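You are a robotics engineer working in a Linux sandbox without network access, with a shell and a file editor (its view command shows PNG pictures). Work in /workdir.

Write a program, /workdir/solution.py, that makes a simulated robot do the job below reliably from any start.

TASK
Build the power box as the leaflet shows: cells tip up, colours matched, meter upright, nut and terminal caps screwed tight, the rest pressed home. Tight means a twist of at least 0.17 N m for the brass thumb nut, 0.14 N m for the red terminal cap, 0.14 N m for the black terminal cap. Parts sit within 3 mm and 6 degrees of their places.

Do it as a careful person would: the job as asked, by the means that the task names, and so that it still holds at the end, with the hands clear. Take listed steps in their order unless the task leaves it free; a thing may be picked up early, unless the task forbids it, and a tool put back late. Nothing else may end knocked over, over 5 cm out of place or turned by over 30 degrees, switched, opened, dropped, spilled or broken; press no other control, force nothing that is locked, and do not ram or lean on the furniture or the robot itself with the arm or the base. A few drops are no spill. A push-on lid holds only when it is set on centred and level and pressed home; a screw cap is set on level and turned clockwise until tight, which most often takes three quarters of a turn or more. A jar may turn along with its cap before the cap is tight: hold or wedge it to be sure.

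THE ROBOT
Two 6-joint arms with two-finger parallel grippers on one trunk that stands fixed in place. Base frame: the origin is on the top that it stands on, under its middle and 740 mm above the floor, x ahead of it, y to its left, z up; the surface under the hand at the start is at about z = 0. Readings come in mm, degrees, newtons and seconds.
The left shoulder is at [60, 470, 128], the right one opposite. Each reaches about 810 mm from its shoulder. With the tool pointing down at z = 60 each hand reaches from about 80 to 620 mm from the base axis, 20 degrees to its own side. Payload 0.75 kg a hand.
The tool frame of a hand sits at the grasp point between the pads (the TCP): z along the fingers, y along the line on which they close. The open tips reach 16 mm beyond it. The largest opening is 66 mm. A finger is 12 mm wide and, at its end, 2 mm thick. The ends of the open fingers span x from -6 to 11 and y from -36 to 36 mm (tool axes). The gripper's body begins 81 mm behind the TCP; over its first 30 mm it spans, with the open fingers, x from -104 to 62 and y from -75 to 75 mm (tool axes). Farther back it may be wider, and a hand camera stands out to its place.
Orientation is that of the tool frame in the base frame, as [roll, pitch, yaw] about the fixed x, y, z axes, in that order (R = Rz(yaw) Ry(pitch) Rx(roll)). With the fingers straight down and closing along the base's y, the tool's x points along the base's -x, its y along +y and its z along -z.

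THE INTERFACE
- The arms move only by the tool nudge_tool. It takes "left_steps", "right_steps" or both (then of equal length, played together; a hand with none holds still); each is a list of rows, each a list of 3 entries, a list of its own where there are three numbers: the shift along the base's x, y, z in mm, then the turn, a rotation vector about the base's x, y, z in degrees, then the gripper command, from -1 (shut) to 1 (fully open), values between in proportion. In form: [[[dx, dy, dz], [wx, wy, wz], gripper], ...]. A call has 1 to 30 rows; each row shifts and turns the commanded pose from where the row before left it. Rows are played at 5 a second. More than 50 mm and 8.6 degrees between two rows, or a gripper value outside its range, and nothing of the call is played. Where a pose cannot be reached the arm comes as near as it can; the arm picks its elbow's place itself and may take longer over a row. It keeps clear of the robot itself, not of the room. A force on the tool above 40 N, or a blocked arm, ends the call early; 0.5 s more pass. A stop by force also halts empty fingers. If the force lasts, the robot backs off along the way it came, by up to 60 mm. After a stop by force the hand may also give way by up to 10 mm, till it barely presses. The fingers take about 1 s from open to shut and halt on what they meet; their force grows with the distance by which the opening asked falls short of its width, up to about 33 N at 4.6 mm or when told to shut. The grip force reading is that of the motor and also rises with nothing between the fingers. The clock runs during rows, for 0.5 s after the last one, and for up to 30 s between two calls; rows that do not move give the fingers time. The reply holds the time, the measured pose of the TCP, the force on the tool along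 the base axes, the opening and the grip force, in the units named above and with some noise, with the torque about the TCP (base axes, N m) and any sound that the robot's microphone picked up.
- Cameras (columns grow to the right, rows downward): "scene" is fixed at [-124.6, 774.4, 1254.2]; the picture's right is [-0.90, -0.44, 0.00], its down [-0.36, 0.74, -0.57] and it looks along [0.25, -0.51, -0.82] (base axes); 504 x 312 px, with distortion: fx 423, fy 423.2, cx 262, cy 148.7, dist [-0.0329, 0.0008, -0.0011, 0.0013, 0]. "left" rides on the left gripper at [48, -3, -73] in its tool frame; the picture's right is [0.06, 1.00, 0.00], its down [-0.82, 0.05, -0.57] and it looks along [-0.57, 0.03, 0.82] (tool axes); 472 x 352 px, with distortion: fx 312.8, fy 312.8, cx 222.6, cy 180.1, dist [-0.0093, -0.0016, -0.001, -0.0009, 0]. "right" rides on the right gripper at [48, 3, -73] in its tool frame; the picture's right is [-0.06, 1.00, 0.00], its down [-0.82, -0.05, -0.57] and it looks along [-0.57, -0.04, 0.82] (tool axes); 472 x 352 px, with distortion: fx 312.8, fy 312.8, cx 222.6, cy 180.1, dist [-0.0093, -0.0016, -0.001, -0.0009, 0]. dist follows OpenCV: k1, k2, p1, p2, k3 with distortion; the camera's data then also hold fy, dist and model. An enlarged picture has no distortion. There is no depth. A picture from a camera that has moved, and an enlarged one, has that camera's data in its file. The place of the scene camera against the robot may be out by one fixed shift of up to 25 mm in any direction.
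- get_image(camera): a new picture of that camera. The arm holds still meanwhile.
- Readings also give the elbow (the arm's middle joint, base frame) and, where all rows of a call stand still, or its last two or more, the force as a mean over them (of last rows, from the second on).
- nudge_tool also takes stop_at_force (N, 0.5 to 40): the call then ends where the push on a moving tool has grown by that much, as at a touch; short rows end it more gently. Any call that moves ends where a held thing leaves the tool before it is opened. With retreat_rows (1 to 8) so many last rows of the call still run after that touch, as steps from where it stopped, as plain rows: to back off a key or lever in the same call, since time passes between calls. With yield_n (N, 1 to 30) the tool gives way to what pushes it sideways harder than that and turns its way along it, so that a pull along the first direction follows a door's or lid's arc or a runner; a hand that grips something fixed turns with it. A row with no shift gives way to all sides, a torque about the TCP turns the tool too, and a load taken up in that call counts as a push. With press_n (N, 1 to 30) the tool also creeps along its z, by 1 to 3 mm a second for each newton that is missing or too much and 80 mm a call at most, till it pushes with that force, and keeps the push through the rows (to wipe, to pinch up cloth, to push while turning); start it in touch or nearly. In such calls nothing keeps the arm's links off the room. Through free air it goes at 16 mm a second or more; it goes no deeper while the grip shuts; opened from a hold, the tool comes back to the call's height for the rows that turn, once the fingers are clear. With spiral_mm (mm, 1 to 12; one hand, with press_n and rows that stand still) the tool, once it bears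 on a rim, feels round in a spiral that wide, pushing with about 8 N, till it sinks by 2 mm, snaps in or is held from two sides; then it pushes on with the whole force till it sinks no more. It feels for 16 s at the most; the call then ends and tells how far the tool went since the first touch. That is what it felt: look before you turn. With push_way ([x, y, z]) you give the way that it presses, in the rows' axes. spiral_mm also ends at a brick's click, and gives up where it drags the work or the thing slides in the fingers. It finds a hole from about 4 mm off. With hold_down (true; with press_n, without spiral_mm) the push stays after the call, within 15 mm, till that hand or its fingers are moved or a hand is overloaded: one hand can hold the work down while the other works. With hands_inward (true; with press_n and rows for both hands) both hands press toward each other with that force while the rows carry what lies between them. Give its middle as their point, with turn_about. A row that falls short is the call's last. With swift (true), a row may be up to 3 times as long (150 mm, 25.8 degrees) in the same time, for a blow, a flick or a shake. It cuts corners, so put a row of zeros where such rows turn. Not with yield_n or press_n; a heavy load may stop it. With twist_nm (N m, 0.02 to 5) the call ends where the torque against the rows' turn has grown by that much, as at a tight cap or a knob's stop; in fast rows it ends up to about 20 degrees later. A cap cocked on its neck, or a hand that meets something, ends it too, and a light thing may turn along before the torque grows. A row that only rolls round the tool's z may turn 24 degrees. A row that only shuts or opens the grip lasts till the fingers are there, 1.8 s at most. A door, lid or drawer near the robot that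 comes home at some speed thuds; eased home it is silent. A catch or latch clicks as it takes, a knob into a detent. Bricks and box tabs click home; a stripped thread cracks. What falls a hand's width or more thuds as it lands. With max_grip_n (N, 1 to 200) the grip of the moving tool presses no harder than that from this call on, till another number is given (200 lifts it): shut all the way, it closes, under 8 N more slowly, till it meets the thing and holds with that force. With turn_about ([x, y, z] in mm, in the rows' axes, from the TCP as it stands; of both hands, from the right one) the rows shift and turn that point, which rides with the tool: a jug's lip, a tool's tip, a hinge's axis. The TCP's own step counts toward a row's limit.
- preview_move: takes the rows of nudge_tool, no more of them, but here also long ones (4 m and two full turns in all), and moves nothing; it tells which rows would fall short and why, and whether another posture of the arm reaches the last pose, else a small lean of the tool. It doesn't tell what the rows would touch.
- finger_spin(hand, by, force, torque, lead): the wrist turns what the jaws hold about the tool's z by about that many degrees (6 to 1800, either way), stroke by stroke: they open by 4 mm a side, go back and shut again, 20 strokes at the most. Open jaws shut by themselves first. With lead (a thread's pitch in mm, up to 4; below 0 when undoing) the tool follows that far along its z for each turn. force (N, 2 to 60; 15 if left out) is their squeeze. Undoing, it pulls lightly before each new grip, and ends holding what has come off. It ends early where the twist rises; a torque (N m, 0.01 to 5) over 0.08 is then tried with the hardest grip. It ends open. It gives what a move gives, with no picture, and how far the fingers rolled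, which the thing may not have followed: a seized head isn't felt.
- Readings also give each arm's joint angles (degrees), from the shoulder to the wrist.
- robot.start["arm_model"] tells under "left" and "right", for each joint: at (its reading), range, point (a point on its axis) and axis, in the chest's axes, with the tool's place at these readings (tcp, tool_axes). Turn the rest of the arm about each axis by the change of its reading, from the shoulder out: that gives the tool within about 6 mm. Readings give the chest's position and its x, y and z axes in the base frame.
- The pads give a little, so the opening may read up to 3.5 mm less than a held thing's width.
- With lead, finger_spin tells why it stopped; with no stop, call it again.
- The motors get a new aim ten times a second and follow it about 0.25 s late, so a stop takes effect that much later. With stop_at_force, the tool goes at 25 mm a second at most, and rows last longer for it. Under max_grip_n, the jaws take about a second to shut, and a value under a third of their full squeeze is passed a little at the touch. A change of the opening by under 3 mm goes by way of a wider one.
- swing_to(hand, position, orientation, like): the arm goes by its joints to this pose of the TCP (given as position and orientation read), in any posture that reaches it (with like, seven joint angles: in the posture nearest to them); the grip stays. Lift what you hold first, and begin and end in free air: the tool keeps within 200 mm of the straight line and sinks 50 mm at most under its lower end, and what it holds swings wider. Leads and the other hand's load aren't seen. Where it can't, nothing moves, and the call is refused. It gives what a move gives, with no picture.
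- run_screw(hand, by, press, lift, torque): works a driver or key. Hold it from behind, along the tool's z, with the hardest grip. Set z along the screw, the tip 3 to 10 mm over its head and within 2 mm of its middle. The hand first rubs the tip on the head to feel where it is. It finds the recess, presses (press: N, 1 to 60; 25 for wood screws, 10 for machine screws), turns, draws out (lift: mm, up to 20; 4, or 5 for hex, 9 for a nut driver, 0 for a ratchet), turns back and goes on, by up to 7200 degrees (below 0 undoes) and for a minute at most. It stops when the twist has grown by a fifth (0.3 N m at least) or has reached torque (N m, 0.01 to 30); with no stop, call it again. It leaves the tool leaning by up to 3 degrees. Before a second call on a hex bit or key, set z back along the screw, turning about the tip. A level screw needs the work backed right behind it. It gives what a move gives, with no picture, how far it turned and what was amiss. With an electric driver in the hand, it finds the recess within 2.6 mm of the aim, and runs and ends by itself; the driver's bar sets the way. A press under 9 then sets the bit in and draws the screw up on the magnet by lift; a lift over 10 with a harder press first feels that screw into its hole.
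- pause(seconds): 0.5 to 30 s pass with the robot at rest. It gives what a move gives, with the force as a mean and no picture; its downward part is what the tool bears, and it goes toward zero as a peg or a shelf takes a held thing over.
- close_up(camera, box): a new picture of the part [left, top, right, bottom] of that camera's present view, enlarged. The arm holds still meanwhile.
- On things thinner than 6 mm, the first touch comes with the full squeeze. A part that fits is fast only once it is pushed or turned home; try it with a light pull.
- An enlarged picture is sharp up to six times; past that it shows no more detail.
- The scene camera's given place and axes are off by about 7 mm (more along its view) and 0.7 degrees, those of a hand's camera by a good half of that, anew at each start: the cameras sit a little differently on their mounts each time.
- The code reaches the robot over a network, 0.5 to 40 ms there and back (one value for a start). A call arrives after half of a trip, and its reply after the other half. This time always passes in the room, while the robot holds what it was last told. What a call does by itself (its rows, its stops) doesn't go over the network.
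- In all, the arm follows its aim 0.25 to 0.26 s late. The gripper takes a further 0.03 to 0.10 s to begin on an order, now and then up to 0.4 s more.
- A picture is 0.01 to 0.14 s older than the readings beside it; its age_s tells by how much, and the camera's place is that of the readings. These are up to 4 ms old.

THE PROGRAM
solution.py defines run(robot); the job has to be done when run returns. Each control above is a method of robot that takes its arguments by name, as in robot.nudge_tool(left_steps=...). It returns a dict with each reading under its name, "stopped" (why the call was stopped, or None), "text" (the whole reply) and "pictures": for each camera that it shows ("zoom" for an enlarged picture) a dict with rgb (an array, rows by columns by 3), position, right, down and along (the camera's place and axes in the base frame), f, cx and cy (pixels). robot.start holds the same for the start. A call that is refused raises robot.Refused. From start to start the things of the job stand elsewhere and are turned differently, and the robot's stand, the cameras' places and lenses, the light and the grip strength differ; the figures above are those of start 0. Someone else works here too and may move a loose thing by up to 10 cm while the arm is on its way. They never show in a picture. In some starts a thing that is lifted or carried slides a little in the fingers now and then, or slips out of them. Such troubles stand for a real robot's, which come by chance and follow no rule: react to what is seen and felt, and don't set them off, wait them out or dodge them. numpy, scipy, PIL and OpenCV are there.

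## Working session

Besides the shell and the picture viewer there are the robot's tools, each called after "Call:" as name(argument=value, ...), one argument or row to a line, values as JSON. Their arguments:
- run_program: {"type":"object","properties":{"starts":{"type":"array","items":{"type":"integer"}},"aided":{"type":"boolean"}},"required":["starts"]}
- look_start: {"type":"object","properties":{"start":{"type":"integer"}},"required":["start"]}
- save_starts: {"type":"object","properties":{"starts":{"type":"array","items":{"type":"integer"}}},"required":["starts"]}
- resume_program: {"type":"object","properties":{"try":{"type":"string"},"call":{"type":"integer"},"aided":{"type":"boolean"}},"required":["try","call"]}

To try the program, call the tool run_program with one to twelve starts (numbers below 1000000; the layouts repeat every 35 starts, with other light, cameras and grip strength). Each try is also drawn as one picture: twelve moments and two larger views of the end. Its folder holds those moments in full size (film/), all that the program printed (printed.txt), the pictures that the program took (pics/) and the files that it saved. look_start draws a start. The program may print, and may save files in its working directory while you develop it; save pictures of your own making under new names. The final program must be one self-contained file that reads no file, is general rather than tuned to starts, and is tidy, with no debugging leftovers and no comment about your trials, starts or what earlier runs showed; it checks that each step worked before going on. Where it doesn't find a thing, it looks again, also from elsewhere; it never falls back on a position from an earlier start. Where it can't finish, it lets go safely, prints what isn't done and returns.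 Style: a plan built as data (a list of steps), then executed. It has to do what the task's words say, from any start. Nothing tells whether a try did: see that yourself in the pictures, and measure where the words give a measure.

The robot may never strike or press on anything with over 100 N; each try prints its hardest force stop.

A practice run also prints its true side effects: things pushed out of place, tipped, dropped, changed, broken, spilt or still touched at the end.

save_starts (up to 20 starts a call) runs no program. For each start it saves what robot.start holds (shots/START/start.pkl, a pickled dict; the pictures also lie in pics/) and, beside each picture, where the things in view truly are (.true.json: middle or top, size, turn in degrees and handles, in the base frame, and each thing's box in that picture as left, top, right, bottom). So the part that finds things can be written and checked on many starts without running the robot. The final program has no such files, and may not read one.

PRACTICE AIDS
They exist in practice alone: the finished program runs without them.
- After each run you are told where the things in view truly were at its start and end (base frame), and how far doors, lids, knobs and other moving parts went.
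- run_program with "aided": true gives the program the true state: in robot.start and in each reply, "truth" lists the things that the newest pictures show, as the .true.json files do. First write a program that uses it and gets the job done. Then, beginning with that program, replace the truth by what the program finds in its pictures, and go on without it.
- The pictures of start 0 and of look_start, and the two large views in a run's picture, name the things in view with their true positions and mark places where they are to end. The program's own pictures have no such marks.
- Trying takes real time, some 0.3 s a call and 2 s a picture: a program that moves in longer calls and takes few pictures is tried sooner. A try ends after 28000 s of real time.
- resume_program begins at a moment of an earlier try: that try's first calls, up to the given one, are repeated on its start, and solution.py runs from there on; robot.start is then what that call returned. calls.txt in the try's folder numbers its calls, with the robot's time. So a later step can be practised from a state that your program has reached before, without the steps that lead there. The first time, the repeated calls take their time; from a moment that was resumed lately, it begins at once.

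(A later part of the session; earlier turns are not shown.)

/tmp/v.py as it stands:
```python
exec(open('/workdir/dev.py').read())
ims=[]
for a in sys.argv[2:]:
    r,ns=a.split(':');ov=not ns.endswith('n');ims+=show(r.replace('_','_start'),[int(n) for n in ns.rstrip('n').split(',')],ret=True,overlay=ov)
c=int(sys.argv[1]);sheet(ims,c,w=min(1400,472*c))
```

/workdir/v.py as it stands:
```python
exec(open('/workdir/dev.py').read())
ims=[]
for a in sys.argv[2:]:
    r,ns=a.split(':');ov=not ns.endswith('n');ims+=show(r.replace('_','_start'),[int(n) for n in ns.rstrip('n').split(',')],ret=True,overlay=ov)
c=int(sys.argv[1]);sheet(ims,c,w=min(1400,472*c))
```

```bash
cd /workdir && for d in runs/02[789]_start*; do echo -n "$(basename $d) "; grep -h ' END ' $d/log.txt | ./py -c "
import sys
l=sys.stdin.read()
print(l.count('snap'),l.count('pop'),l.strip()[-3:])"; done | paste - - - - ; Q=1 W=200 X='route|travel|sight' ./rng 029_119 910 972 | head -30; ./py v.py 3 029_119:288,291,293,294,295,296
```

```text
027_start12 12 2 ] 0	027_start13 13 3 ] 0	027_start14 0 0 	027_start15 15 5 ] 0
027_start16 14 4 ] 0	027_start17 13 3 ] 0	027_start18 13 3 ] 0	027_start19 12 2 ] 0
027_start20 13 3 ] 0	027_start21 15 5 ] 0	027_start22 0 0 	027_start23 13 3 ] 0
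028_start100 13 3 ] 0	028_start101 13 3 ] 0	028_start102 13 3 ] 0	028_start103 0 0 
028_start104 13 3 ] 0	028_start92 0 0 	028_start94 14 4 ] 0	028_start95 12 2 ] 0
028_start96 12 2 ] 0	028_start97 14 4 ] 0	028_start98 12 2 ] 0	028_start99 0 0 
029_start107 11 0 ] 0	029_start108 14 4 ] 0	029_start109 14 4 ] 0	029_start113 12 2 ] 0
029_start114 14 4 ] 0	029_start115 13 3 ] 0	029_start116 14 4 ] 0	029_start119 11 2 ] 1
029_start124 13 3 ] 0	029_start127 13 3 ] 0	029_start134 13 3 ] 0	029_start138 0 0 
914 sink 14.63 left 2.03 bearing 1.68
915 sink 2.03 left 1.94 bearing 3.41
916 sink 1.94 left 1.87 bearing 5.53
919 PRESSED blue fuse [ 0.24 0.8 -0.48] []
929 sink 11.07 left 3.25 bearing 2.32
930 sink 3.25 left 3.44 bearing 2.85
931 sink 3.44 left 3.06 bearing 7.19
934 PRESSED red fuse [-0.57 -2.04 0.95] []
936 ===== 14 hood
941 locate hood view 312 0.71 0.63 known 0.57 best hood 0.77 [ 0.78 -1.46 0.18 -0.24 -0.06 -0.09] [386.2 -316.3 -0.3 | 0.1 -0.2 -90.8]
944 between view 313 0.68 0.49 [-0.04 0.01 -0.45 0.23 0.22 0.09]
945 gripped 11.8 of 12
948 gauge view 315 0.54 [-0.25 -0.12 -0.21 -0.38 0. 0. ]
951 gauge view 316 0.64 [ 0.08 -0.12 0.04 0.06 -0.17 -0. ]
955 over [-0.2 -0.2 15.1 | -0.4 0.4 -0.1] [0. 0.] 6.8
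955 TRUTH hood [ 2. -0.03 17. ] yaw -179.0 tilt 1 [28.0, 166.0] carrier [348.0, -128.0, 53.0] -179.0
956 sink 12.07 left -2.78 bearing -1.48
956 SUNK hood 0 7.81 [0.7 1.5 0.2 | 0.9 -0.6 -0.1]
957 > r{2} [ 351.83 -136.06 149.75] F [-3.2 -3.8 5.8] M [0.26, -0.33, -0.02] w 11.8 26.0 heard: snap
957 pushed 4.0 [0.8 2.6 -2.0 | 1.1 -0.7 -0.0] 5.09
959 gauge view 318 0.64 [ 0.17 -0.04 -0.04 -0.5 0.67 0.38]
960 entered [-1.0 -0.5 -1.7 | -0.2 -0.2 -0.3] ['snap']
960 TRUTH hood [0. 0. 0.] yaw -179.0 tilt 0 [12.0, 148.0] carrier [348.0, -128.0, 53.0] -179.0
966 sink 11.64 left 0.78 bearing 7.88
969 PRESSED hood [ 1.33 0.23 -1.46] []
971 ===== 15 knob
```

View /tmp/a.png

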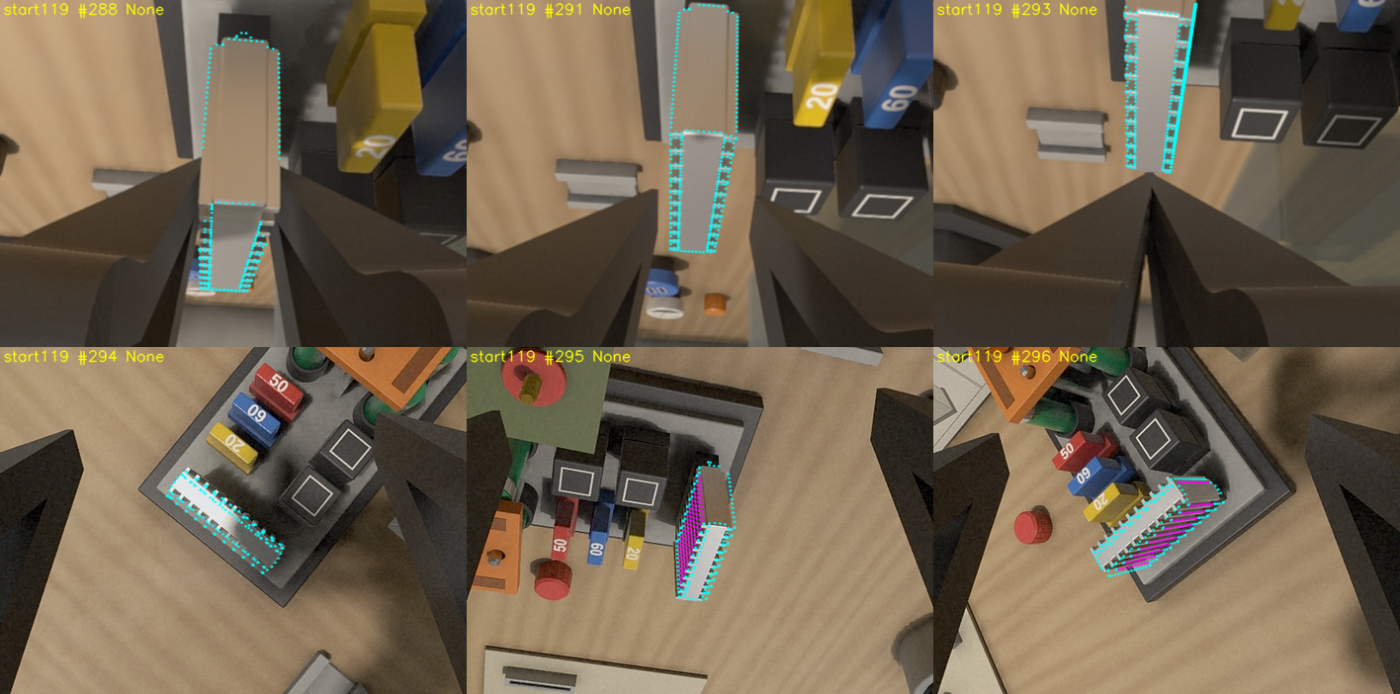

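```bash
cd /workdir && ./py v.py 4 029_138:305,306,308,310,311,314,315,321,323,326,328,329; cat src/c_parts.py; grep -h CHECKED runs/02[6789]_*/log.txt
```

```text
# ---------------------------------------------------------------- the kit (origin of each part: middle of its underside)

WOOD, CARD, WHITE, GREY, BLACK = (165, 132, 92), (175, 165, 130), (220, 215, 200), (150, 147, 140), (38, 37, 35)
RED, BLUE, YELLOW, GREEN, OLIVE = (175, 42, 36), (45, 88, 175), (200, 165, 32), (40, 130, 75), (74, 85, 50)
ORANGE, COPPER, BRASS, SMOKE = (210, 108, 42), (130, 68, 32), (130, 98, 20), (105, 98, 78)

THREAD_PITCH = 1.0
CELL_PLACES = [(x, y) for x in (-51, -77, -25) for y in (27, -27)]
FUSE_PLACES = {"red": (6, RED), "blue": (27, BLUE), "yellow": (48, YELLOW)}

BASE = Shape(
    box(0, 0, 210, 122, 0, 12, BLACK, 1.5), box(0, 0, 192, 102, 12, 20, GREY, 1.5),
    *[disc(x, y, 25.3, 20, 37.5, BLACK, 0, [disc(x, y, 19.2)]) for x, y in CELL_PLACES],
    *[disc(x, 0, 6, 20, top, None, 1) for x, top in ((-81, 97), (-51, 106), (-21, 97))],
    *[box(x, -27, 12, 33, 20, 32, colour, 0, [box(x, -27, 4, 25)]) for x, colour in FUSE_PLACES.values()],
    *[box(x, 26, 25, 25, 20, 32, BLACK, 0, [box(x, 26, 17, 17)]) for x in (11, 44)],
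    box(80, 0, 13, 59, 20, 32, BLACK, 0, [box(80, 0, 5, 51)]))
HOOD = Shape(
    box(0, 0, 200, 110, 0, 100, SMOKE, 0, [box(0, 0, 194, 104)]),
    box(0, 0, 200, 110, 100, 104, OLIVE, 0, [disc(74, y, 29.3) for y in (-28, 28)]),
    disc(36, 0, 6, 104, 116, None, 0.8), disc(-70, -30, 22, 104, 107, RED, 0.3), disc(-70, 30, 22, 104, 107, BLACK, 0.3),
    *[disc(-70, y, 6, 107, 119, BRASS, 1) for y in (-30, 30)],
    box(0, 0, 12, 80, 123, 136, BLACK, 2), *[box(0, y, 10, 10, 104, 123, BLACK, 1) for y in (-35, 35)])
LID = Shape(*HOOD.prisms[1:])
TRAY = Shape(
    box(0, 0, 194, 184, 0, 5, CARD),
    *[disc(x, y, 25.3, 5, 22.5, GREY, 0, [disc(x, y, 20)]) for x in (-23, -73) for y in (-20, 25, 70)],
    *[box(56, y, 33, 12.5, 5, 17, GREY, 0, [box(56, y, 25, 4)]) for y in (-4.5, 32.5, 69.5)],
    box(48.5, -64, 59, 13.5, 5, 17, GREY, 0, [box(48.5, -64, 51, 5)]))
CELL = Shape(disc(0, 0, 18, 0, 54, GREEN), disc(0, 0, 18, 54, 63, WHITE), disc(0, 0, 18, 63, 64, GREEN, 0.8),
             disc(0, 0, 8.6, 64, 65, None))
PLATE = Shape(box(0, 0, 80, 60, 0, 8, ORANGE, 0.3, [disc(x, 0, 7.4) for x in (-30, 0, 30)]),
              *[box(0, y, 68.5, 8.2, 8, 8.1, COPPER) for y in (-22, 22)])
NUT = Shape(disc(0, 0, 25, 5, 15, BRASS, 0.5, [disc(0, 0, 7)]), disc(0, 0, 14, 0, 5, BRASS, 0, [disc(0, 0, 7)]))
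WIDER_NUT = Shape(disc(0, 0, 29.6, 5, 16, BRASS, 0, [disc(0, 0, 8.8)]), disc(0, 0, 16, 0, 5, BRASS))
RELAY = Shape(box(0, 0, 25, 25, 10, 36, BLACK, 1.6), box(0, 0, 16, 16, 0, 10, None, 0.5),
              box(0, 0, 16.8, 16.8, 36, 36.1, WHITE, 0, [box(0, 0, 14.2, 14.2)]))
CHARGER = Shape(box(0, 0, 10.6, 66.2, 11.5, 55, GREY, 0.6), box(0, 0, 3.8, 50, 0, 11.5, GREEN, 0.3),
                *[box(0, 6.27 * i, 16, 1.8, 13, 55, GREY) for i in range(-5, 6)])
KNOB = Shape(disc(0, 0, 22, 1.2, 16.3, ORANGE, 0.3), *[disc(0, 0, 18.8, z, z + 0.1, ORANGE) for z in (17.9, 0)])
METER = Shape(disc(0, 0, 36, 13.5, 26, WHITE, 1.2), disc(0, 0, 28, 0, 13.5, None, 0.5),
              disc(0, 0, 31.8, 26, 26.1, BLACK, 0, [box(0, 8.5, 40, 30)]))
DIAL = Shape(*METER.prisms, *[disc(*rz(-17)[:2, 1] * r - [0, 6.5], 1.2, 26, 26.2, RED) for r in range(17)],
             *[disc(*rz(a)[:2, 1] * r - [0, 6.5], 1.0, 26, 26.1, BLACK) for a in range(-48, 49, 12) for r in (15, 16, 17)])
OUTLET = Shape(disc(0, 0, 36, 13.5, 26, BLUE, 1.2), disc(0, 0, 28, 0, 13.5, None, 0.5),
               *[box(0, y, 14.6, 5.9, 26, 26.1, WHITE) for y in (-4.7, 4.7)],
               *[box(0, y, 12.6, 3.8, 26.1, 26.2, BLACK) for y in (-4.7, 4.7)])


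def fuse_shape(colour):
    return Shape(box(0, 0, 9, 29, 12, 33, colour, 1), box(0, 0, 3, 24, 0, 12, None))


def cap_shape(colour):
    return Shape(disc(0, 0, 24.6, 2, 18, colour, 0.3), *[disc(0, 0, 20.5, z, z + 0.1, colour) for z in (19.9, 0)])


 986  996.7   CHECKED [0.1 -0.1 2.1 | -0.3 -0.4 7.4]
1158 1187.3   CHECKED [0.2 -2.3 -1.0 | -3.2 0.3 2.6]
 316  302.3   CHECKED [-0.1 -0.7 -0.2 | -0.5 -0.1 4.3]
 812  906.6   CHECKED [-0.0 0.2 4.8 | 6.9 0.4 0.4]
 283  266.9   CHECKED [-1.2 0.0 -0.4 | 0.3 1.0 3.2]
 353  338.5   CHECKED [-0.4 0.6 -0.3 | 0.4 0.2 4.0]
 276  294.1   CHECKED [0.0 0.3 -0.6 | 0.2 0.0 0.2]
 363  385.7   CHECKED [2.0 -1.0 -0.3 | -0.6 -1.8 -1.5]
 411  437.8   CHECKED [0.6 0.7 -0.2 | 0.6 -0.6 5.6]
 326  356.5   CHECKED [-0.6 0.2 -0.2 | 0.1 0.8 5.7]
 449  491.3   CHECKED [-1.1 -0.6 -0.4 | -0.4 1.0 1.3]
 843 1029.1   CHECKED [0.3 -0.2 2.2 | 2.5 3.1 0.0]
```

View /tmp/a.png

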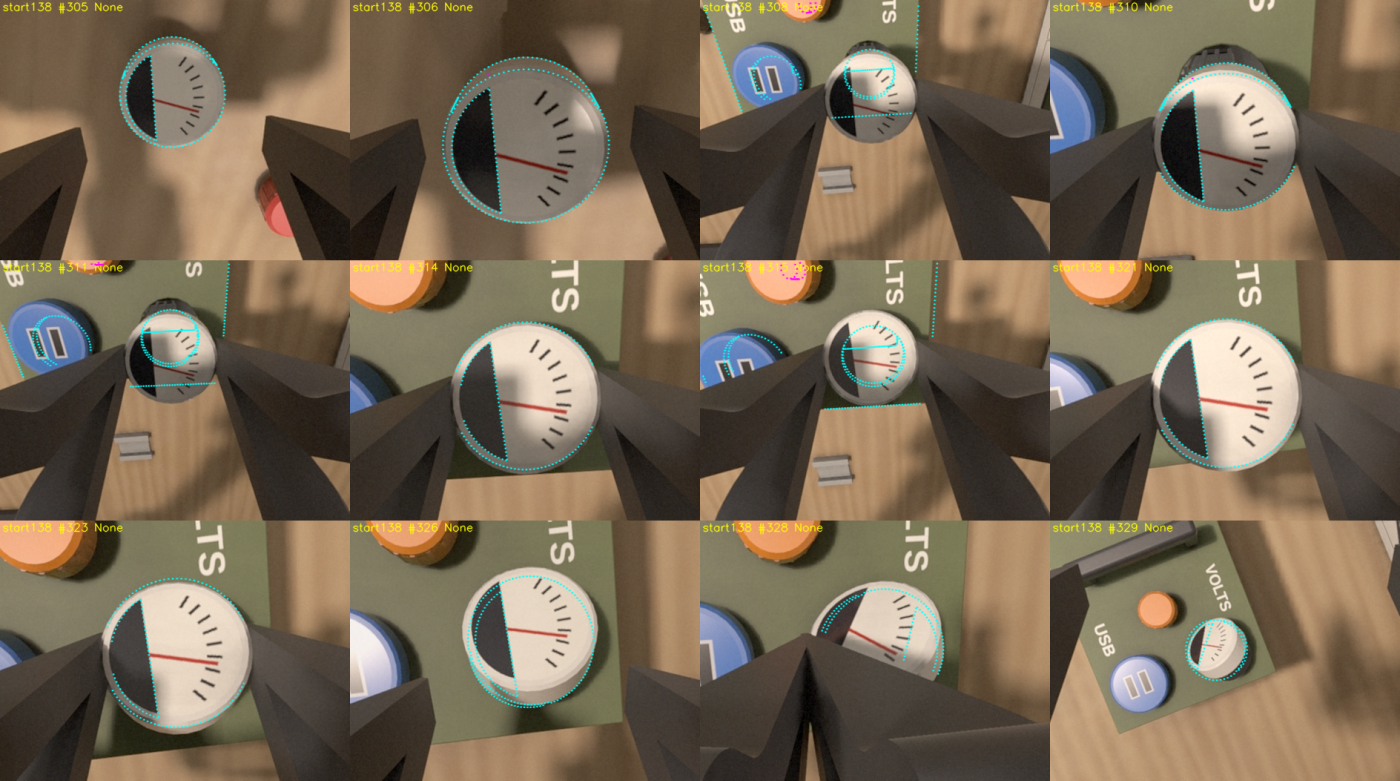

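```bash
cd /workdir && sed -n 75,307p src/d_vision.py; cat dev.py | head -60
```

```text
def sample(image, pixels):
    return cv2.remap(image, pixels.astype(np.float32), None, cv2.INTER_LINEAR, borderMode=cv2.BORDER_REPLICATE)


def render(bodies, eye, rays):
    """Depth, shaded colour and body number along each ray; bodies are (shape, pose) pairs."""
    depth, colour, owner = np.full(len(rays), np.inf), np.full((len(rays), 3), np.nan), np.full(len(rays), -1)
    ways = unit(rays)
    for number, (shape, T) in enumerate(bodies):
        middle = apply(T, shape.middle) - eye
        some = np.flatnonzero(middle @ middle - (ways @ middle) ** 2 < shape.radius ** 2)
        if len(some):
            t, prism, flat = shape.cast(apply(inv(T), eye), rays[some] @ T[:3, :3])
            first = t < depth[some]
            light = np.where(flat[first], 0.65 + 0.35 * abs(T[2, 2]), 0.9 - 0.25 * abs(T[2, 2]))
            some = some[first]
            depth[some], colour[some], owner[some] = t[first], shape.colours[prism[first]] * light[:, None], number
    return depth, colour, owner


def outline_of(view, shape, T, others=(), ground=WOOD, pitch=7.0):
    """The edges of a body that the view should show, about pitch pixels apart."""
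    if shape is Jaws:
        return Outline(view, *Jaws(view.opening).rims(), T)
    eye, bodies = view.camera[:3, 3], [(shape, T), *others]
    spacing = 1.5 ** round(math.log(max(pitch / view.scale(apply(T, shape.middle)), 0.7), 1.5))
    outside, points, ways = shape.edges(apply(inv(T), eye), spacing)
    rays = apply(T, outside) - eye
    across = np.cross(unit(rays), ways @ T[:3, :3].T)
    keep = view.shows(view.project(rays + eye)) & (norm(across) > 0.2)
    keep[keep] = (1 - render(bodies, eye, rays[keep])[0]) * norm(rays[keep]) < 0.3
    points, ways, rays, across = points[keep], ways[keep], rays[keep], unit(across[keep])
    far = norm(rays)
    aside = across * np.maximum(0.1, 0.6 * far / view.f)[:, None]
    depth, colour, _ = render(bodies, eye, np.concatenate([rays - aside, rays + aside]))
    if ground is not None:
        colour[np.isinf(depth)] = ground
    step = np.diff(tone(colour).reshape(2, len(rays), 3), axis=0)[0]
    solid = (depth.reshape(2, len(rays)) - 1) * far < 1 + 6 * norm(aside)
    keep = solid.any(0) & ~((norm(step) < 0.05) & solid.all(0))
    return Outline(view, points[keep], ways[keep], step[keep], T)


class Outline:
    """Edge points of one body in one view, with the change of tone that is expected across each."""

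    def __init__(self, view, points, ways, step, T):
        keep = view.shows(view.project(apply(T, points)))
        self.view, self.points, self.ways, step = view, points[keep], ways[keep], step[keep]
        self.signed, coloured = norm(step) > 0.2, norm(step[:, 1:]) > 0.35
        self.stress = np.where(coloured[:, None], [0.5, 1, 1], 1).astype(np.float32)[:, None]
        self.step = np.where(self.signed[:, None], unit(step * self.stress[:, 0]), 0.0).astype(np.float32)
        self.weight = np.where(self.signed, np.where(coloured, 1.5, 1.0), np.where(np.isnan(step[:, 0]), 1.0, 0.3))

    def pixels(self, T):
        """Pixel and unit normal of each point."""
        at = self.view.project(apply(T, self.points))
        along = unit(self.view.project(apply(T, self.points + 0.1 * self.ways)) - at)
        return at, np.column_stack([-along[:, 1], along[:, 0]])

    def strength(self, slope, blur):
        """How well slopes of tone (points by places by 3) look like these edges, as a step of tone."""
        slope = slope * self.stress
        size = norm(slope) + 1e-6
        along = np.maximum(np.sum(slope * self.step[:, None], -1), 0)
        return np.where(self.signed[:, None], along * np.minimum(1.5 * along / size, 1), size) * 2.5 * math.hypot(blur, 1.2)

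    def seek(self, T, reach):
        """Up to three edges near each point: their offsets along its normal and their worth from 0 to 1."""
        at, normal = self.pixels(T)
        offsets = np.arange(-reach - 2, reach + 3.0)
        grid = at[:, None] + normal[:, None] * offsets[:, None]
        side = normal[:, None, ::-1] * [1.6, -1.6]
        smooth = self.view.smooth
        rgb = (sample(smooth, grid) + sample(smooth, grid + side) + sample(smooth, grid - side)) / 3
        level = cv2.blur(rgb, (9, 1), borderType=cv2.BORDER_REPLICATE) + 12
        change = (rgb[:, 2:] - rgb[:, :-2]) / 2
        strength = self.strength(change / level[:, 1:-1] @ TONE_AXES.T, 0.8)
        steep = norm(change @ TONE_AXES.T)
        left, mid, right = steep[:, :-2], steep[:, 1:-1], steep[:, 2:]
        worth = np.where((mid >= left) & (mid > right), strength[:, 1:-1] ** 2, 0)
        worth = worth / (worth + 0.22 ** 2)
        place = offsets[2:-2] + 0.5 * (right - left) / np.maximum(2 * mid - left - right, 1e-6)
        best = np.argsort(-worth, axis=1)[:, :3]
        return at, normal, np.take_along_axis(place, best, 1), np.take_along_axis(worth, best, 1)

    def slide(self, T, reach):
        """The shift in the picture, up to reach pixels, under which the edges fit best, and how well."""
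        at, normal = self.pixels(T)
        stride = max(1.5, reach / 14)
        blur = 1.2 if stride < 2.5 else 2.5
        steps = np.arange(-reach, reach + 0.1, stride)
        shifts = np.stack(np.meshgrid(steps, steps), -1).reshape(-1, 2)
        grid, image = at[:, None] + shifts, self.view.tone(blur)
        slope = (sample(image, grid + normal[:, None]) - sample(image, grid - normal[:, None])) / 2
        worth = self.strength(slope, blur) ** 2
        score = self.weight @ (worth / (worth + 0.4 ** 2)) / self.weight.sum()
        best = np.argmax(score * (1 - 0.1 * (norm(shifts) / reach) ** 2))
        return shifts[best], score[best]


Fit = namedtuple("Fit", "T score count information")


def spread(shifts, turns, axes=np.eye(3)):
    """Information on a pose whose shifts and turns along the given axes are known that well."""
    frame = np.kron(np.eye(2), axes[:3, :3])
    return frame @ np.diag(np.concatenate([np.ones(3) * shifts, np.ones(3) * turns]) ** -2.0) @ frame.T


def moved(T, pivot, change):
    """The pose after a shift and a turn (six numbers) about a point of its body."""
    return shift(*change[:3]) @ about(rot(change[3:]), apply(T, pivot)) @ T


def change_between(A, B, pivot):
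    return np.concatenate([apply(B, pivot) - apply(A, pivot), gap(A, B)[1]])


def edge_slopes(view, points, normals, pivot):
    """Pixels that each edge point moves along its normal for each mm and degree that its body moves."""
    R = view.camera[:3, :3]
    local = (points - view.camera[:3, 3]) @ R
    depth = local[:, 2:]
    push = np.column_stack([normals, -np.sum(normals * local[:, :2], 1) / depth[:, 0]]) * (view.f / depth) @ R.T
    return np.column_stack([push, np.radians(np.cross(points - pivot, push))])


def fit(views, shape, guess, prior, others=(), reaches=(10, 5, 3), ground=WOOD, start=None, pitch=7.0):
    """The pose near a guess at which the shape's edges lie on edges of the pictures."""
    T, score, count, seen = (guess if start is None else start), 0.0, 0, np.zeros((6, 6))
    for reach in reaches:
        outlines = [o for o in (outline_of(v, shape, T, others, ground, pitch) for v in views) if len(o.points) > 5]
        if not outlines:
            return Fit(T, 0.0, 0, np.zeros((6, 6)))
        sought = [o.seek(T, reach) for o in outlines]
        weights = np.concatenate([o.weight for o in outlines])
        worth = np.concatenate([s[3] for s in sought])
        count = len(weights)
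        for width in np.maximum(reach * np.array([0.6, 0.45, 0.3, 0.2]), 0.8):
            misses = np.concatenate([place - np.sum((o.view.project(apply(T, o.points)) - at) * normal, 1)[:, None]
                                     for o, (at, normal, place, _) in zip(outlines, sought)])
            J = np.concatenate([edge_slopes(o.view, apply(T, o.points), s[1], apply(T, shape.middle))
                                for o, s in zip(outlines, sought)])
            share = worth * np.exp(-0.5 * np.minimum((misses / width) ** 2, 60))
            share *= (weights / (share.sum(1) + 0.25))[:, None] / (width ** 2 * max(1.0, count / 150))
            seen = J.T @ (J * share.sum(1)[:, None])
            pull = J.T @ np.sum(share * misses, 1) + prior @ change_between(T, guess, shape.middle)
            T = moved(T, shape.middle, np.linalg.solve(seen + prior, pull))
        score = weights @ np.max(worth * np.exp(-0.5 * np.minimum((misses / 1.3) ** 2, 60)), 1) / weights.sum()
    return Fit(T, score, count, seen)


def slid(view, shape, T, reach, others=(), ground=WOOD):
    """The pose moved across the view, by up to reach mm, to where its edges fit best, and how well."""
    middle = apply(T, shape.middle)
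    scale = view.scale(middle)
    outline = outline_of(view, shape, T, others, ground, max(8.0, shape.radius * scale / 10))
    if len(outline.points) < 8:
        return T, 0.0
    pixels, score = outline.slide(T, max(3.0, reach * scale))
    return shift(*(view.camera[:3, :2] @ pixels / scale)) @ T, score


def grain(view, blur):
    """The direction of the edge at each pixel, as a doubled angle. It depends little on the light."""
    du, dv = (cv2.Sobel(view.tone(1.2), -1, *order) for order in ((1, 0), (0, 1)))
    field = np.dstack([np.sum(du * du - dv * dv, -1), 2 * np.sum(du * dv, -1)])
    return cv2.GaussianBlur(field * ((view.hidden == 0) / (np.sum(du * du + dv * dv, -1) + 0.03))[..., None], (0, 0), blur)


class Portrait:
    """What a picture shows of a body, pinned to its surface, so that the body can be followed into later pictures."""

    def __init__(self, view, shape, T, others):
        middle, eye = apply(T, shape.middle), view.camera[:3, 3]
        pixels = square(view.project(middle), 45, shape.radius * view.scale(middle) / 42)
        rays = view.rays(pixels)
        depth, _, owner = render([(shape, T), *others], eye, rays.reshape(-1, 3))
        away, nearest = ndimage.distance_transform_edt(owner.reshape(rays.shape[:2]) != 0, return_indices=True)
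        depth = depth.reshape(away.shape)[tuple(nearest)]
        keep = (away < 1.5) & np.isfinite(depth) & view.shows(pixels.reshape(-1, 2)).reshape(away.shape)
        self.view, self.pixels, self.scale = view, pixels[keep], view.scale(middle)
        self.points = apply(inv(T), eye + rays[keep] * depth[keep, None])

    def likeness(self, view, guess, others, blur, every):
        """A function that tells for an array of poses how well, from -1 to 1, the view shows the body there."""
        eye, placed = view.camera[:3, 3], apply(guess, self.points)
        some = np.flatnonzero(view.shows(view.project(placed)) & (render(others, eye, placed - eye)[0] > 0.99))[::every]
        if len(some) < 20:
            return lambda poses: np.zeros(len(poses))
        points, then = self.points[some], sample(grain(self.view, blur * self.scale), self.pixels[None, some]).ravel()
        field = grain(view, blur * view.scale(apply(guess, points.mean(0))))

        def score(poses):
            now = sample(field, view.project(points @ poses[:, :3, :3].swapaxes(1, 2) + poses[:, None, :3, 3]))
            return unit(now.reshape(len(poses), -1)) @ unit(then)
        return score


def climb(score, start, steps):
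    """Goes uphill from a start by ever smaller steps along the axes and between them; gives the top and its height."""
    ways = np.array([way for way in itertools.product((0, 1, -1), repeat=len(start)) if np.abs(way).sum() < 3]) * steps
    size = 1.0
    while size > 0.1:
        heights = score(start + ways * size)
        start, size = start + ways[heights.argmax()] * size, size if heights.argmax() else size / 2
    return start, heights.max()


def trace(portraits, view, guess, grip, others):
    """The pose to which a body has slid or swivelled about the y axis of a grip, and its likeness there."""
    def poses(changes):
        T = np.tile(np.eye(4), (len(changes), 1, 1))
        T[:, :3, :3], T[:, :3, 3] = Rotation.from_rotvec(changes[:, 3:], degrees=True).as_matrix(), changes[:, :3]
        return grip @ T @ inv(grip) @ guess

    def judge(blur, every):
        scores = [portrait.likeness(view, guess, others, blur, every) for portrait in portraits]

        def merit(changes):
            sizes = (changes / usual) ** 2
            return (np.mean([score(poses(changes)) for score in scores], 0)
                    - 0.025 * np.log1p(sizes).sum(1) - 0.002 * sizes[:, 1::2].sum(1))
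        return merit

    usual, coarse, fine = np.array([2, 1, 1, 1.5, 4, 3]), judge(0.5, 3), judge(0.25, 2)
    grid = np.array(list(itertools.product(range(-9, 10), [0], (-4, 0, 4), [0], range(-40, 41, 4), [0])), float)
    change, likeness = max((climb(fine, start, usual / 3) for start in (np.zeros(6), grid[coarse(grid).argmax()])),
                           key=lambda top: top[1])
    return poses(change[None])[0], likeness


import pickle,time,json,glob,os,sys
from PIL import Image
from plot import panel,grid
for f in ['head','x_debug']+sorted(os.path.basename(p)[:-3] for p in glob.glob('/workdir/src/[a-m]_*.py')):
    exec(compile(open(os.environ.get('SRC','/workdir/src')+f'/{f}.py').read(),f'src/{f}.py','exec'))
DBG['quiet']=True
def load_views(run,tags=None):
    out=[];f=open(f'/workdir/runs/{run}/views.pkl','rb');n=-1
    while True:
        try: d=pickle.load(f)
        except EOFError: return out
        n+=1
        if tags and not (d['tag'] in tags if not callable(tags) else tags(d,n)): continue
        d['rgb']=cv2.imdecode(d['png'],1);v=View(d);v.number=n
        for k in('q','opening','hand','errors','given','call','tag'): setattr(v,k,d[k])
        v.bias=d.get('bias',np.eye(4));v.reading=d.get('reading',d['q'])
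        v.arm=arm_of(v);v.arm.adopt(v);out.append(v)
def arm_of(v):
    a=Arm.__new__(Arm);a.hand=v.hand;a.errors=v.errors.copy();a.given_mount=v.given;a.bias=v.bias;a.q=v.q;a.opening=v.opening;a.side=1 if v.hand=='left' else -1;a.held=a.hold=None;a.grip=66;return a
def truth(n):
    seen={}
    for c in ['scene','left','right']:
        for t in json.load(open(f'/workdir/shots/{n if os.path.exists(f"/workdir/shots/{n}") else n%35}/pics/000_{c}.true.json'))['things']: seen[(t['name'],tuple(t['centre']))]=t
    return list(seen.values())
def sheet(ims,cols,out='/tmp/a.png',w=None):
    h=max(i.shape[0] for i in ims);ww=max(i.shape[1] for i in ims)
    M=np.zeros((h*((len(ims)+cols-1)//cols),ww*cols,3),np.uint8)
    for k,i in enumerate(ims): M[h*(k//cols):h*(k//cols)+i.shape[0],ww*(k%cols):ww*(k%cols)+i.shape[1]]=i
    if w: M=cv2.resize(M,None,fx=w/M.shape[1],fy=w/M.shape[1],interpolation=cv2.INTER_AREA)
    Image.fromarray(M).save(out)
def draw(view,shape,T,img=None,k=1,others=(),text=None,gamma=.7):
    if img is None: img=cv2.resize((255*(view.rgb/255.)**gamma).astype(np.uint8),None,fx=k,fy=k)
    if text: cv2.putText(img,text,(3,14),0,.5,(255,255,0),1,cv2.LINE_AA)
    if shape is None: return img
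    o=outline_of(view,shape,T,others,pitch=5)
    if len(o.points)==0: return img
    for p,s in zip((o.pixels(T)[0]+.5)*k-.5,o.signed):
        cv2.circle(img,(int(p[0]*16),int(p[1]*16)),10,(0,255,255) if s else (255,0,255),-1,cv2.LINE_AA,4)
    return img
S11=[0,1,2,3,4,7,10,14,20,27,29,30]
def bundle(build,par,free,obs,iters=8,reach=(8,6,4,4,3,3,3,3),sig=3.,priors=None):
    """obs: list of [views,T]"""
    par=dict(par);p0=dict(par);T0=[o[1].copy() for o in obs]
    for it in range(iters):
        rc=reach[min(it,len(reach)-1)]
        sh=build(**par);n=len(free);N=n+6*len(obs)
        shs=[build(**{**par,k:par[k]+1e-4}) for k in free]
        H=np.zeros((N,N));g=np.zeros(N);sc=[]
        for i,ob in enumerate(obs):
            vs,T=ob
            for v in vs:
                o=outline_of(v,sh,T,pitch=5)
                if len(o.points)<5: continue
                eye=apply(inv(T),v.camera[:3,3]);sp=1.5 ** round(math.log(max(5/v.scale(apply(T,sh.middle)),0.7),1.5))
                allp=sh.edges(eye,sp)[1]
                from scipy.spatial import cKDTree
                idx=cKDTree(allp).query(o.points)[1]
                at,nrm,place,worth=o.seek(T,rc);w=max(.8,rc*.35)
                share=worth*np.exp(-.5*(place/w)**2);share*=(o.weight/(share.sum(1)+.25))[:,None]/w**2
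                J=np.zeros((len(at),N))
```

```bash
cd /workdir && cat taps; ./taps 029 | head -60
```

```text
#!/bin/bash
for d in runs/$1*; do awk -v d=${d#*start} -v m=${2:-3} 'function out(){if(n>=m)print d,name,"ray",ray,s;n=0;s=""} /=====|TROUBLE/{out()} / route /{ray=$(NF-2)" "$(NF-1)" "$NF;gsub(/[^-0-9. ]/,"",ray)} /SUNK/{l=$0;sub(/.*\[/,"",l);split(l,a," ");name=$4;n++;s=s" ("a[1]","a[2]" "int(a[3]+.5)")"} END{out()}' $d/log.txt; done
107 red ray -179.9 27.0 -119.4  (-0.7,-0.0 13) (-0.4,0.2 13) (1.0,1.0 13) (-2.0,0.3 13) (-1.0,1.2 13) (-1.1,-0.8 13) (2.7,-1.7 5)
109 plate ray 180.0 18.0 -88.9  (-1.2,1.0 21) (-1.2,1.9 21) (-0.6,0.7 21) (-1.4,1.5 21) (-0.5,-0.3 21) (-1.2,3.3 21) (-2.9,2.4 21) (2.0,-0.3 21) (1.9,-0.3 21) (-1.5,1.0 21) (0.7,1.0 21) (-1.2,0.8 21)
109 knob ray 180.0 4.3 -119.2  (0.3,0.4 12) (-0.8,1.5 14) (1.1,-0.9 7)
114 charger ray -179.9 35.8 -180.0  (-0.2,-0.3 13) (-1.0,2.0 14) (-0.4,-1.4 9)
116 knob ray -180.0 18.1 -124.3  (-1.1,0.9 15) (1.1,0.5 15) (-0.5,-0.8 14) (-0.9,-0.4 14) (0.7,-1.4 13) (0.3,-0.2 15) (3.5,-2.8 9)
119 cell ray 179.9 -36.0 -43.5  (-0.3,0.0 17) (-0.1,0.4 17) (-0.4,0.9 17) (-0.4,1.3 18) (-0.3,0.2 17) (-2.9,1.9 13)
124 knob ray 179.7 8.8 -116.3  (0.5,-0.2 12) (-0.1,-0.0 12) (1.6,-1.1 9)
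124 red ray 180.0 4.1 123.3  (0.7,0.0 14) (-0.5,-0.4 13) (0.1,1.3 14) (-2.2,-0.9 10) (0.5,1.2 14) (-1.1,0.3 12) (-1.9,-1.1 7)
127 plate ray 180.0 18.0 -90.8  (0.8,0.7 21) (-1.1,1.4 21) (-1.1,-2.3 14)
127 knob ray 179.8 17.9 -120.9  (-0.5,1.5 15) (2.0,0.3 15) (1.4,-1.6 13) (-0.0,1.1 15) (0.3,0.7 15) (-0.6,0.0 14) (-0.9,-0.0 13) (1.1,-0.1 14) (0.3,-0.9 14) (3.8,-1.6 10)
134 red ray -179.8 0.0 -97.6  (-0.0,-1.8 11) (-0.2,-0.7 12) (-0.2,1.4 13) (0.4,-1.2 8)
138 meter ray 179.7 -3.8 87.9  (-1.2,-0.1 13) (-2.8,-1.9 10) (-0.4,0.2 10)
```

```bash
cd /workdir && sed -n 60,200p dev.py | grep -n "def " ; grep -n -A12 "^def state\|^def fits" dev.py | head -50; cat src/b_shape.py | sed -n 40,134p; cat src/h_bench.py | sed -n 1,60p
```

```text
18:def defaults(f):
21:def fits(run): return {(n,k):T for n,k,T in each(f'/workdir/runs/{run}/fits.pkl')}
22:def show(run,numbers,cols=3,k=1,w=None,ret=False,overlay=True):
31:def flat(v,T,z,half=20,k=10,gridstep=5):
39:def scene_data(run):
56:def tiles(s):
61:def survey_data(s,run='019'):
71:def state(run,call):
80:def fits(run): return {(n,k):T for n,k,T in each(f'/workdir/runs/{run}/fits.pkl')}
81-def show(run,numbers,cols=3,k=1,w=None,ret=False,overlay=True):
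82-    F=fits(run) if os.path.exists(f'/workdir/runs/{run}/fits.pkl') else {};ims=[]
83-    for v in load_views(run,lambda d,n:n in numbers):
84-        im=draw(v,None,None,k=k,text=f'{run[4:]} #{v.number} {v.tag}')
85-        for (n,name),T in F.items():
86-            if n==v.number and overlay: draw(v,KINDS[name].shape,T,im,k=k)
87-        ims.append(im)
88-    if ret: return ims
89-    sheet(ims,cols,w=w)
90-def flat(v,T,z,half=20,k=10,gridstep=5):
91-    g=np.arange(-half*k,half*k)/k;X,Y=np.meshgrid(g,-g)
92-    im=sample((255*(v.rgb/255.)**.7).astype(np.uint8),v.project(apply(T,np.dstack([X,Y,X*0+z]))))
--
130:def state(run,call):
131-    d=[d for d in each(f'/workdir/runs/{run}/states.pkl') if d['calls']<=call][-1]
132-    arms=[Arm.__new__(Arm) for _ in range(2)];B=Bench(arms)
133-    T=B.things=[Thing(KINDS[t['kind']],t['own']) for t in d['things']];get=lambda i:None if i is None else T[i]
134-    for t,s in zip(T,d['things']): vars(t).update(s,kind=t.kind,carrier=get(s['carrier']))
135-    vars(B).update(d['bench'])
136-    for a,s in zip(arms,d['arms']): a.bias=np.eye(4);a.wall=250 if s['hand']=='left' else -470-B.low[1];vars(a).update(s,held=get(s['held']))
137-    return B
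        x, y, a, b = (self.plan[~self.round] - [eye[0], eye[1], 0, 0]).T[:, :, None]
        tx, ty, wx, wy = x / rays[0], y / rays[1], a / np.abs(rays[0]), b / np.abs(rays[1])
        enter[~self.round], leave[~self.round] = np.maximum(tx - wx, ty - wy), np.minimum(tx + wx, ty + wy)
        x, y, a, b = (self.plan[self.round] - [eye[0], eye[1], 0, 0]).T[:, :, None]
        flat = rays[0] ** 2 + rays[1] ** 2
        t = (x * rays[0] + y * rays[1]) / flat
        w = t * t - (x * x + y * y - a * a) / flat
        w = np.where(w > 0, np.sqrt(np.abs(w)), -1.0)
        enter[self.round], leave[self.round] = t - w, t + w
        n = len(self.prisms)
        tz = (self.heights.mean(1) - eye[2])[:, None] / rays[2]
        wz = np.diff(self.heights) / 2 / np.abs(rays[2])
        near, far = np.maximum(enter[:n], tz - wz), np.minimum(leave[:n], tz + wz)
        for hole, i in enumerate(self.owners, n):
            near[i] = np.where((enter[hole] <= near[i]) & (near[i] < leave[hole]), leave[hole], near[i])
        near[(near > far) | (near < 0)] = np.inf
        hit, each = near.argmin(0), np.arange(rays.shape[1])
        return near[hit, each], hit, near[hit, each] == (tz - wz)[hit, each]

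    def distance(self, points):
        """Distance of each point from the solid, holes ignored; below 0 inside."""
        n = len(self.prisms)
        x, y, a, b = self.plan[:n].T[:, :, None]
        dx, dy = np.abs(points[:, 0] - x), np.abs(points[:, 1] - y)
        square = np.hypot(np.maximum(dx - a, 0), np.maximum(dy - b, 0)) + np.minimum(np.maximum(dx - a, dy - b), 0)
        side = np.where(self.round[:n, None], np.hypot(dx, dy) - a, square)
        up = np.abs(points[:, 2] - self.heights.mean(1)[:, None]) - np.diff(self.heights) / 2
        return (np.hypot(np.maximum(side, 0), np.maximum(up, 0)) + np.minimum(np.maximum(side, up), 0)).min(0)

    def cloud(self):
        """Points on the tops and walls, close enough together to keep a finger out."""
        points = []
        for p in (p for p in self.prisms if p.z1 - p.z0 > 0.5):
            step = 5.0 if max(p.a, p.b) < 45 else 9.0
            xs, ys = (np.linspace(-half, half, int(2 * half / step) + 2) for half in (p.a, p.b))
            top = np.array(list(itertools.product(xs, ys)))
            rim = top[(np.abs(top) > [p.a - 0.01, p.b - 0.01]).any(1)]
            if p.round:
                rim = np.array([rz(a)[:2, 0] for a in np.linspace(0, 360, int(p.a) + 5, endpoint=False)]) * p.a
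                top = np.vstack([rim, top[norm(top) < p.a - 2]])
            layers = [(top, p.z1)] + [(rim, z) for z in np.arange(p.z1 - 2 * step, p.z0 - 0.1, -2 * step)]
            points += [np.column_stack([flat + [p.x, p.y], np.full(len(flat), z)]) for flat, z in layers]
        return np.concatenate(points)

    def creases(self, spacing):
        """Points on all rims and corners: place, direction, the two face normals and the bevel."""
        if spacing not in self.samples:
            rows = []

            def line(start, way, length, n1, n2, bevel):
                count = max(2, int(length / spacing + 0.37))
                rows.extend([*(start + way * length * (i + 1) / (count + 1)), *way, *n1, *n2, bevel]
                            for i in range(count))

            for p in self.prisms:
                ends = [(p.z1, EZ)] + ([(p.z0, -EZ)] if p.z1 - p.z0 > 1.5 else [])
                for o, out in [(p, 1)] + [(h, -1) for h in p.holes]:
                    c = np.array([o.x, o.y, 0.0])
                    if o.round:
                        count = max(10, int(2 * math.pi * o.a / spacing + 0.37))
                        for (z, up), i in itertools.product(ends, range(count)):
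                            n, t, _ = rz(360 * i / count).T
                            rows.append([*(c + n * o.a + EZ * z), *t, *(n * out), *up, o.bevel])
                        continue
                    for n, t, a, b in ((EX, EY, o.a, o.b), (EY, -EX, o.b, o.a), (-EX, -EY, o.a, o.b), (-EY, EX, o.b, o.a)):
                        for z, up in ends:
                            line(c + n * a - t * b + EZ * z, t, 2 * b, n * out, up, o.bevel)
                        if p.z1 - p.z0 > 4:
                            line(c + n * a + t * b + EZ * p.z0, EZ, p.z1 - p.z0, n * out, t * out, o.bevel)
            self.samples[spacing] = np.array(rows)
        return self.samples[spacing]

    def edges(self, eye, spacing):
        """Edge points as seen from the eye: place just outside, place on the bevel, direction."""
        rows = self.creases(spacing)
        sharp, way, n1, n2, bevel = rows[:, :3], rows[:, 3:6], rows[:, 6:9], rows[:, 9:12], rows[:, 12:]
        front1, front2 = np.sum((eye - sharp) * n1, 1) > 0, np.sum((eye - sharp) * n2, 1) > 0
        out = unit(np.cross(way, eye - sharp))
        out *= np.sign(np.sum(out * (n1 + n2), 1))[:, None]
        out = np.where((front1 & front2)[:, None], unit(n1 + n2), out)
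        seen = front1 | front2
        found = [((sharp + 0.02 * (n1 + n2))[seen], (sharp + bevel * (out - n1 - n2))[seen], way[seen])]
        for p in self.prisms:
            away = math.hypot(eye[0] - p.x, eye[1] - p.y)
            if p.round and p.z1 - p.z0 > 3 and away > p.a * 1.05:
                count = max(2, int((p.z1 - p.z0) / spacing + 0.37))
                axis = np.array([p.x, p.y, 0]) + np.linspace(p.z0, p.z1, count + 2)[1:-1, None] * EZ
                for side in (1, -1):
                    turn = heading(eye - axis[0]) + side * math.degrees(math.acos(p.a / away))
                    out = rz(turn)[:, 0]
                    found.append((axis + out * (p.a + 0.02), axis + out * p.a, np.tile(EZ, (count, 1))))
        return [np.concatenate(column) for column in zip(*found)]


# ---------------------------------------------------------------- what stands on the table, and moving among it

ROBOT_BODY = np.concatenate([
    Shape(disc(0, 0, 104, 0, 30), disc(0, 0, 80, 30, 70), disc(-10, 0, 60, 70, 250), disc(-40, 0, 70, 250, 500)).cloud[::3],
    *[Shape(disc(x, y, 200, 0, 20), disc(x, y, 130, 20, 150)).cloud[::2] for x, y, _ in SHOULDER.values()]])


class Bench:
    def __init__(self, arms):
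        self.arms, self.things = arms, []
        self.clutter, self.doubtful = np.zeros((0, 3)), np.zeros((0, 3))
        self.low, self.high = np.array([-120.0, -570.0]), np.array([700.0, 700.0])

    def named(self, name):
        return [thing for thing in self.things if thing.kind.name == name]

    def standing(self, *without):
        held = [arm.held for arm in self.arms if arm.held]
        return [thing for thing in self.things if thing not in without and thing not in held and thing.carrier not in held]

    def bodies(self, *without):
        return [(thing.shape, thing.T) for thing in self.standing(*without)]

    def cloud(self, *without):
        clouds = [apply(T, shape.cloud) for shape, T in self.bodies(*without)]
        return np.concatenate([ROBOT_BODY, self.clutter, *clouds]).astype(np.float32)

    def clear_around(self, thing, margin):
        """Forgets the unknown clutter next to a part, which is most likely the part itself."""
        level = self.clutter * [1, 1, 0] + thing.middle * EZ
        self.clutter = self.clutter[thing.shape.distance(apply(inv(thing.T), level)) > margin]

    def elbow_room(self, thing):
        return norm(self.cloud(thing) - thing.middle - 15 * EZ).min()

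    def floors(self, view, pixel):
        """The heights at which a part that shows at a pixel may rest, the likeliest first."""
        eye, ray, place = view.camera[:3, 3], view.rays([pixel]), view.on_level(pixel, 20)
        large = [(shape, T) for shape, T in self.bodies() if shape.radius > 45 and shape is not TRAY]
        top = eye[2] + render(large, eye, ray)[0][0] * ray[0, 2]
        for tray in self.named("tray"):
            edge, holder = TRAY.distance(apply(inv(tray.T), [[*place[:2], tray.T[2, 3] + z] for z in (2.5, 16)]))
            if edge < 0:
                return [5] if holder > 4 else [5, 20]
        return [0] if top < 0 else [0, 20, 35] if top < 40 else [0, top]

    def uneven(self, place):
        return any(shape.distance(apply(inv(T), [place]))[0] < 35 for shape, T in self.bodies() if shape in (TRAY, BASE))

    def indoors(self, points):
        """How far points keep from the walls."""
        return np.minimum(points[..., :2] - self.low, self.high - points[..., :2]).min(-1)

    def room(self, cloud, tool, opening, load=None):
        """The least distance, up to 30 mm, between the gripper with its load (shape, hold) and the cloud."""
        lowest = lowest_point(tool, load)
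        near = cloud[(cloud[:, 2] > lowest - 30) & (np.abs(cloud[:, 0] - tool[0, 3]) < 240)
                     & (np.abs(cloud[:, 1] - tool[1, 3]) < 240)]
        local = apply(inv(tool), near)
        room = gripper_distance(local, opening).min(initial=30.0)
```

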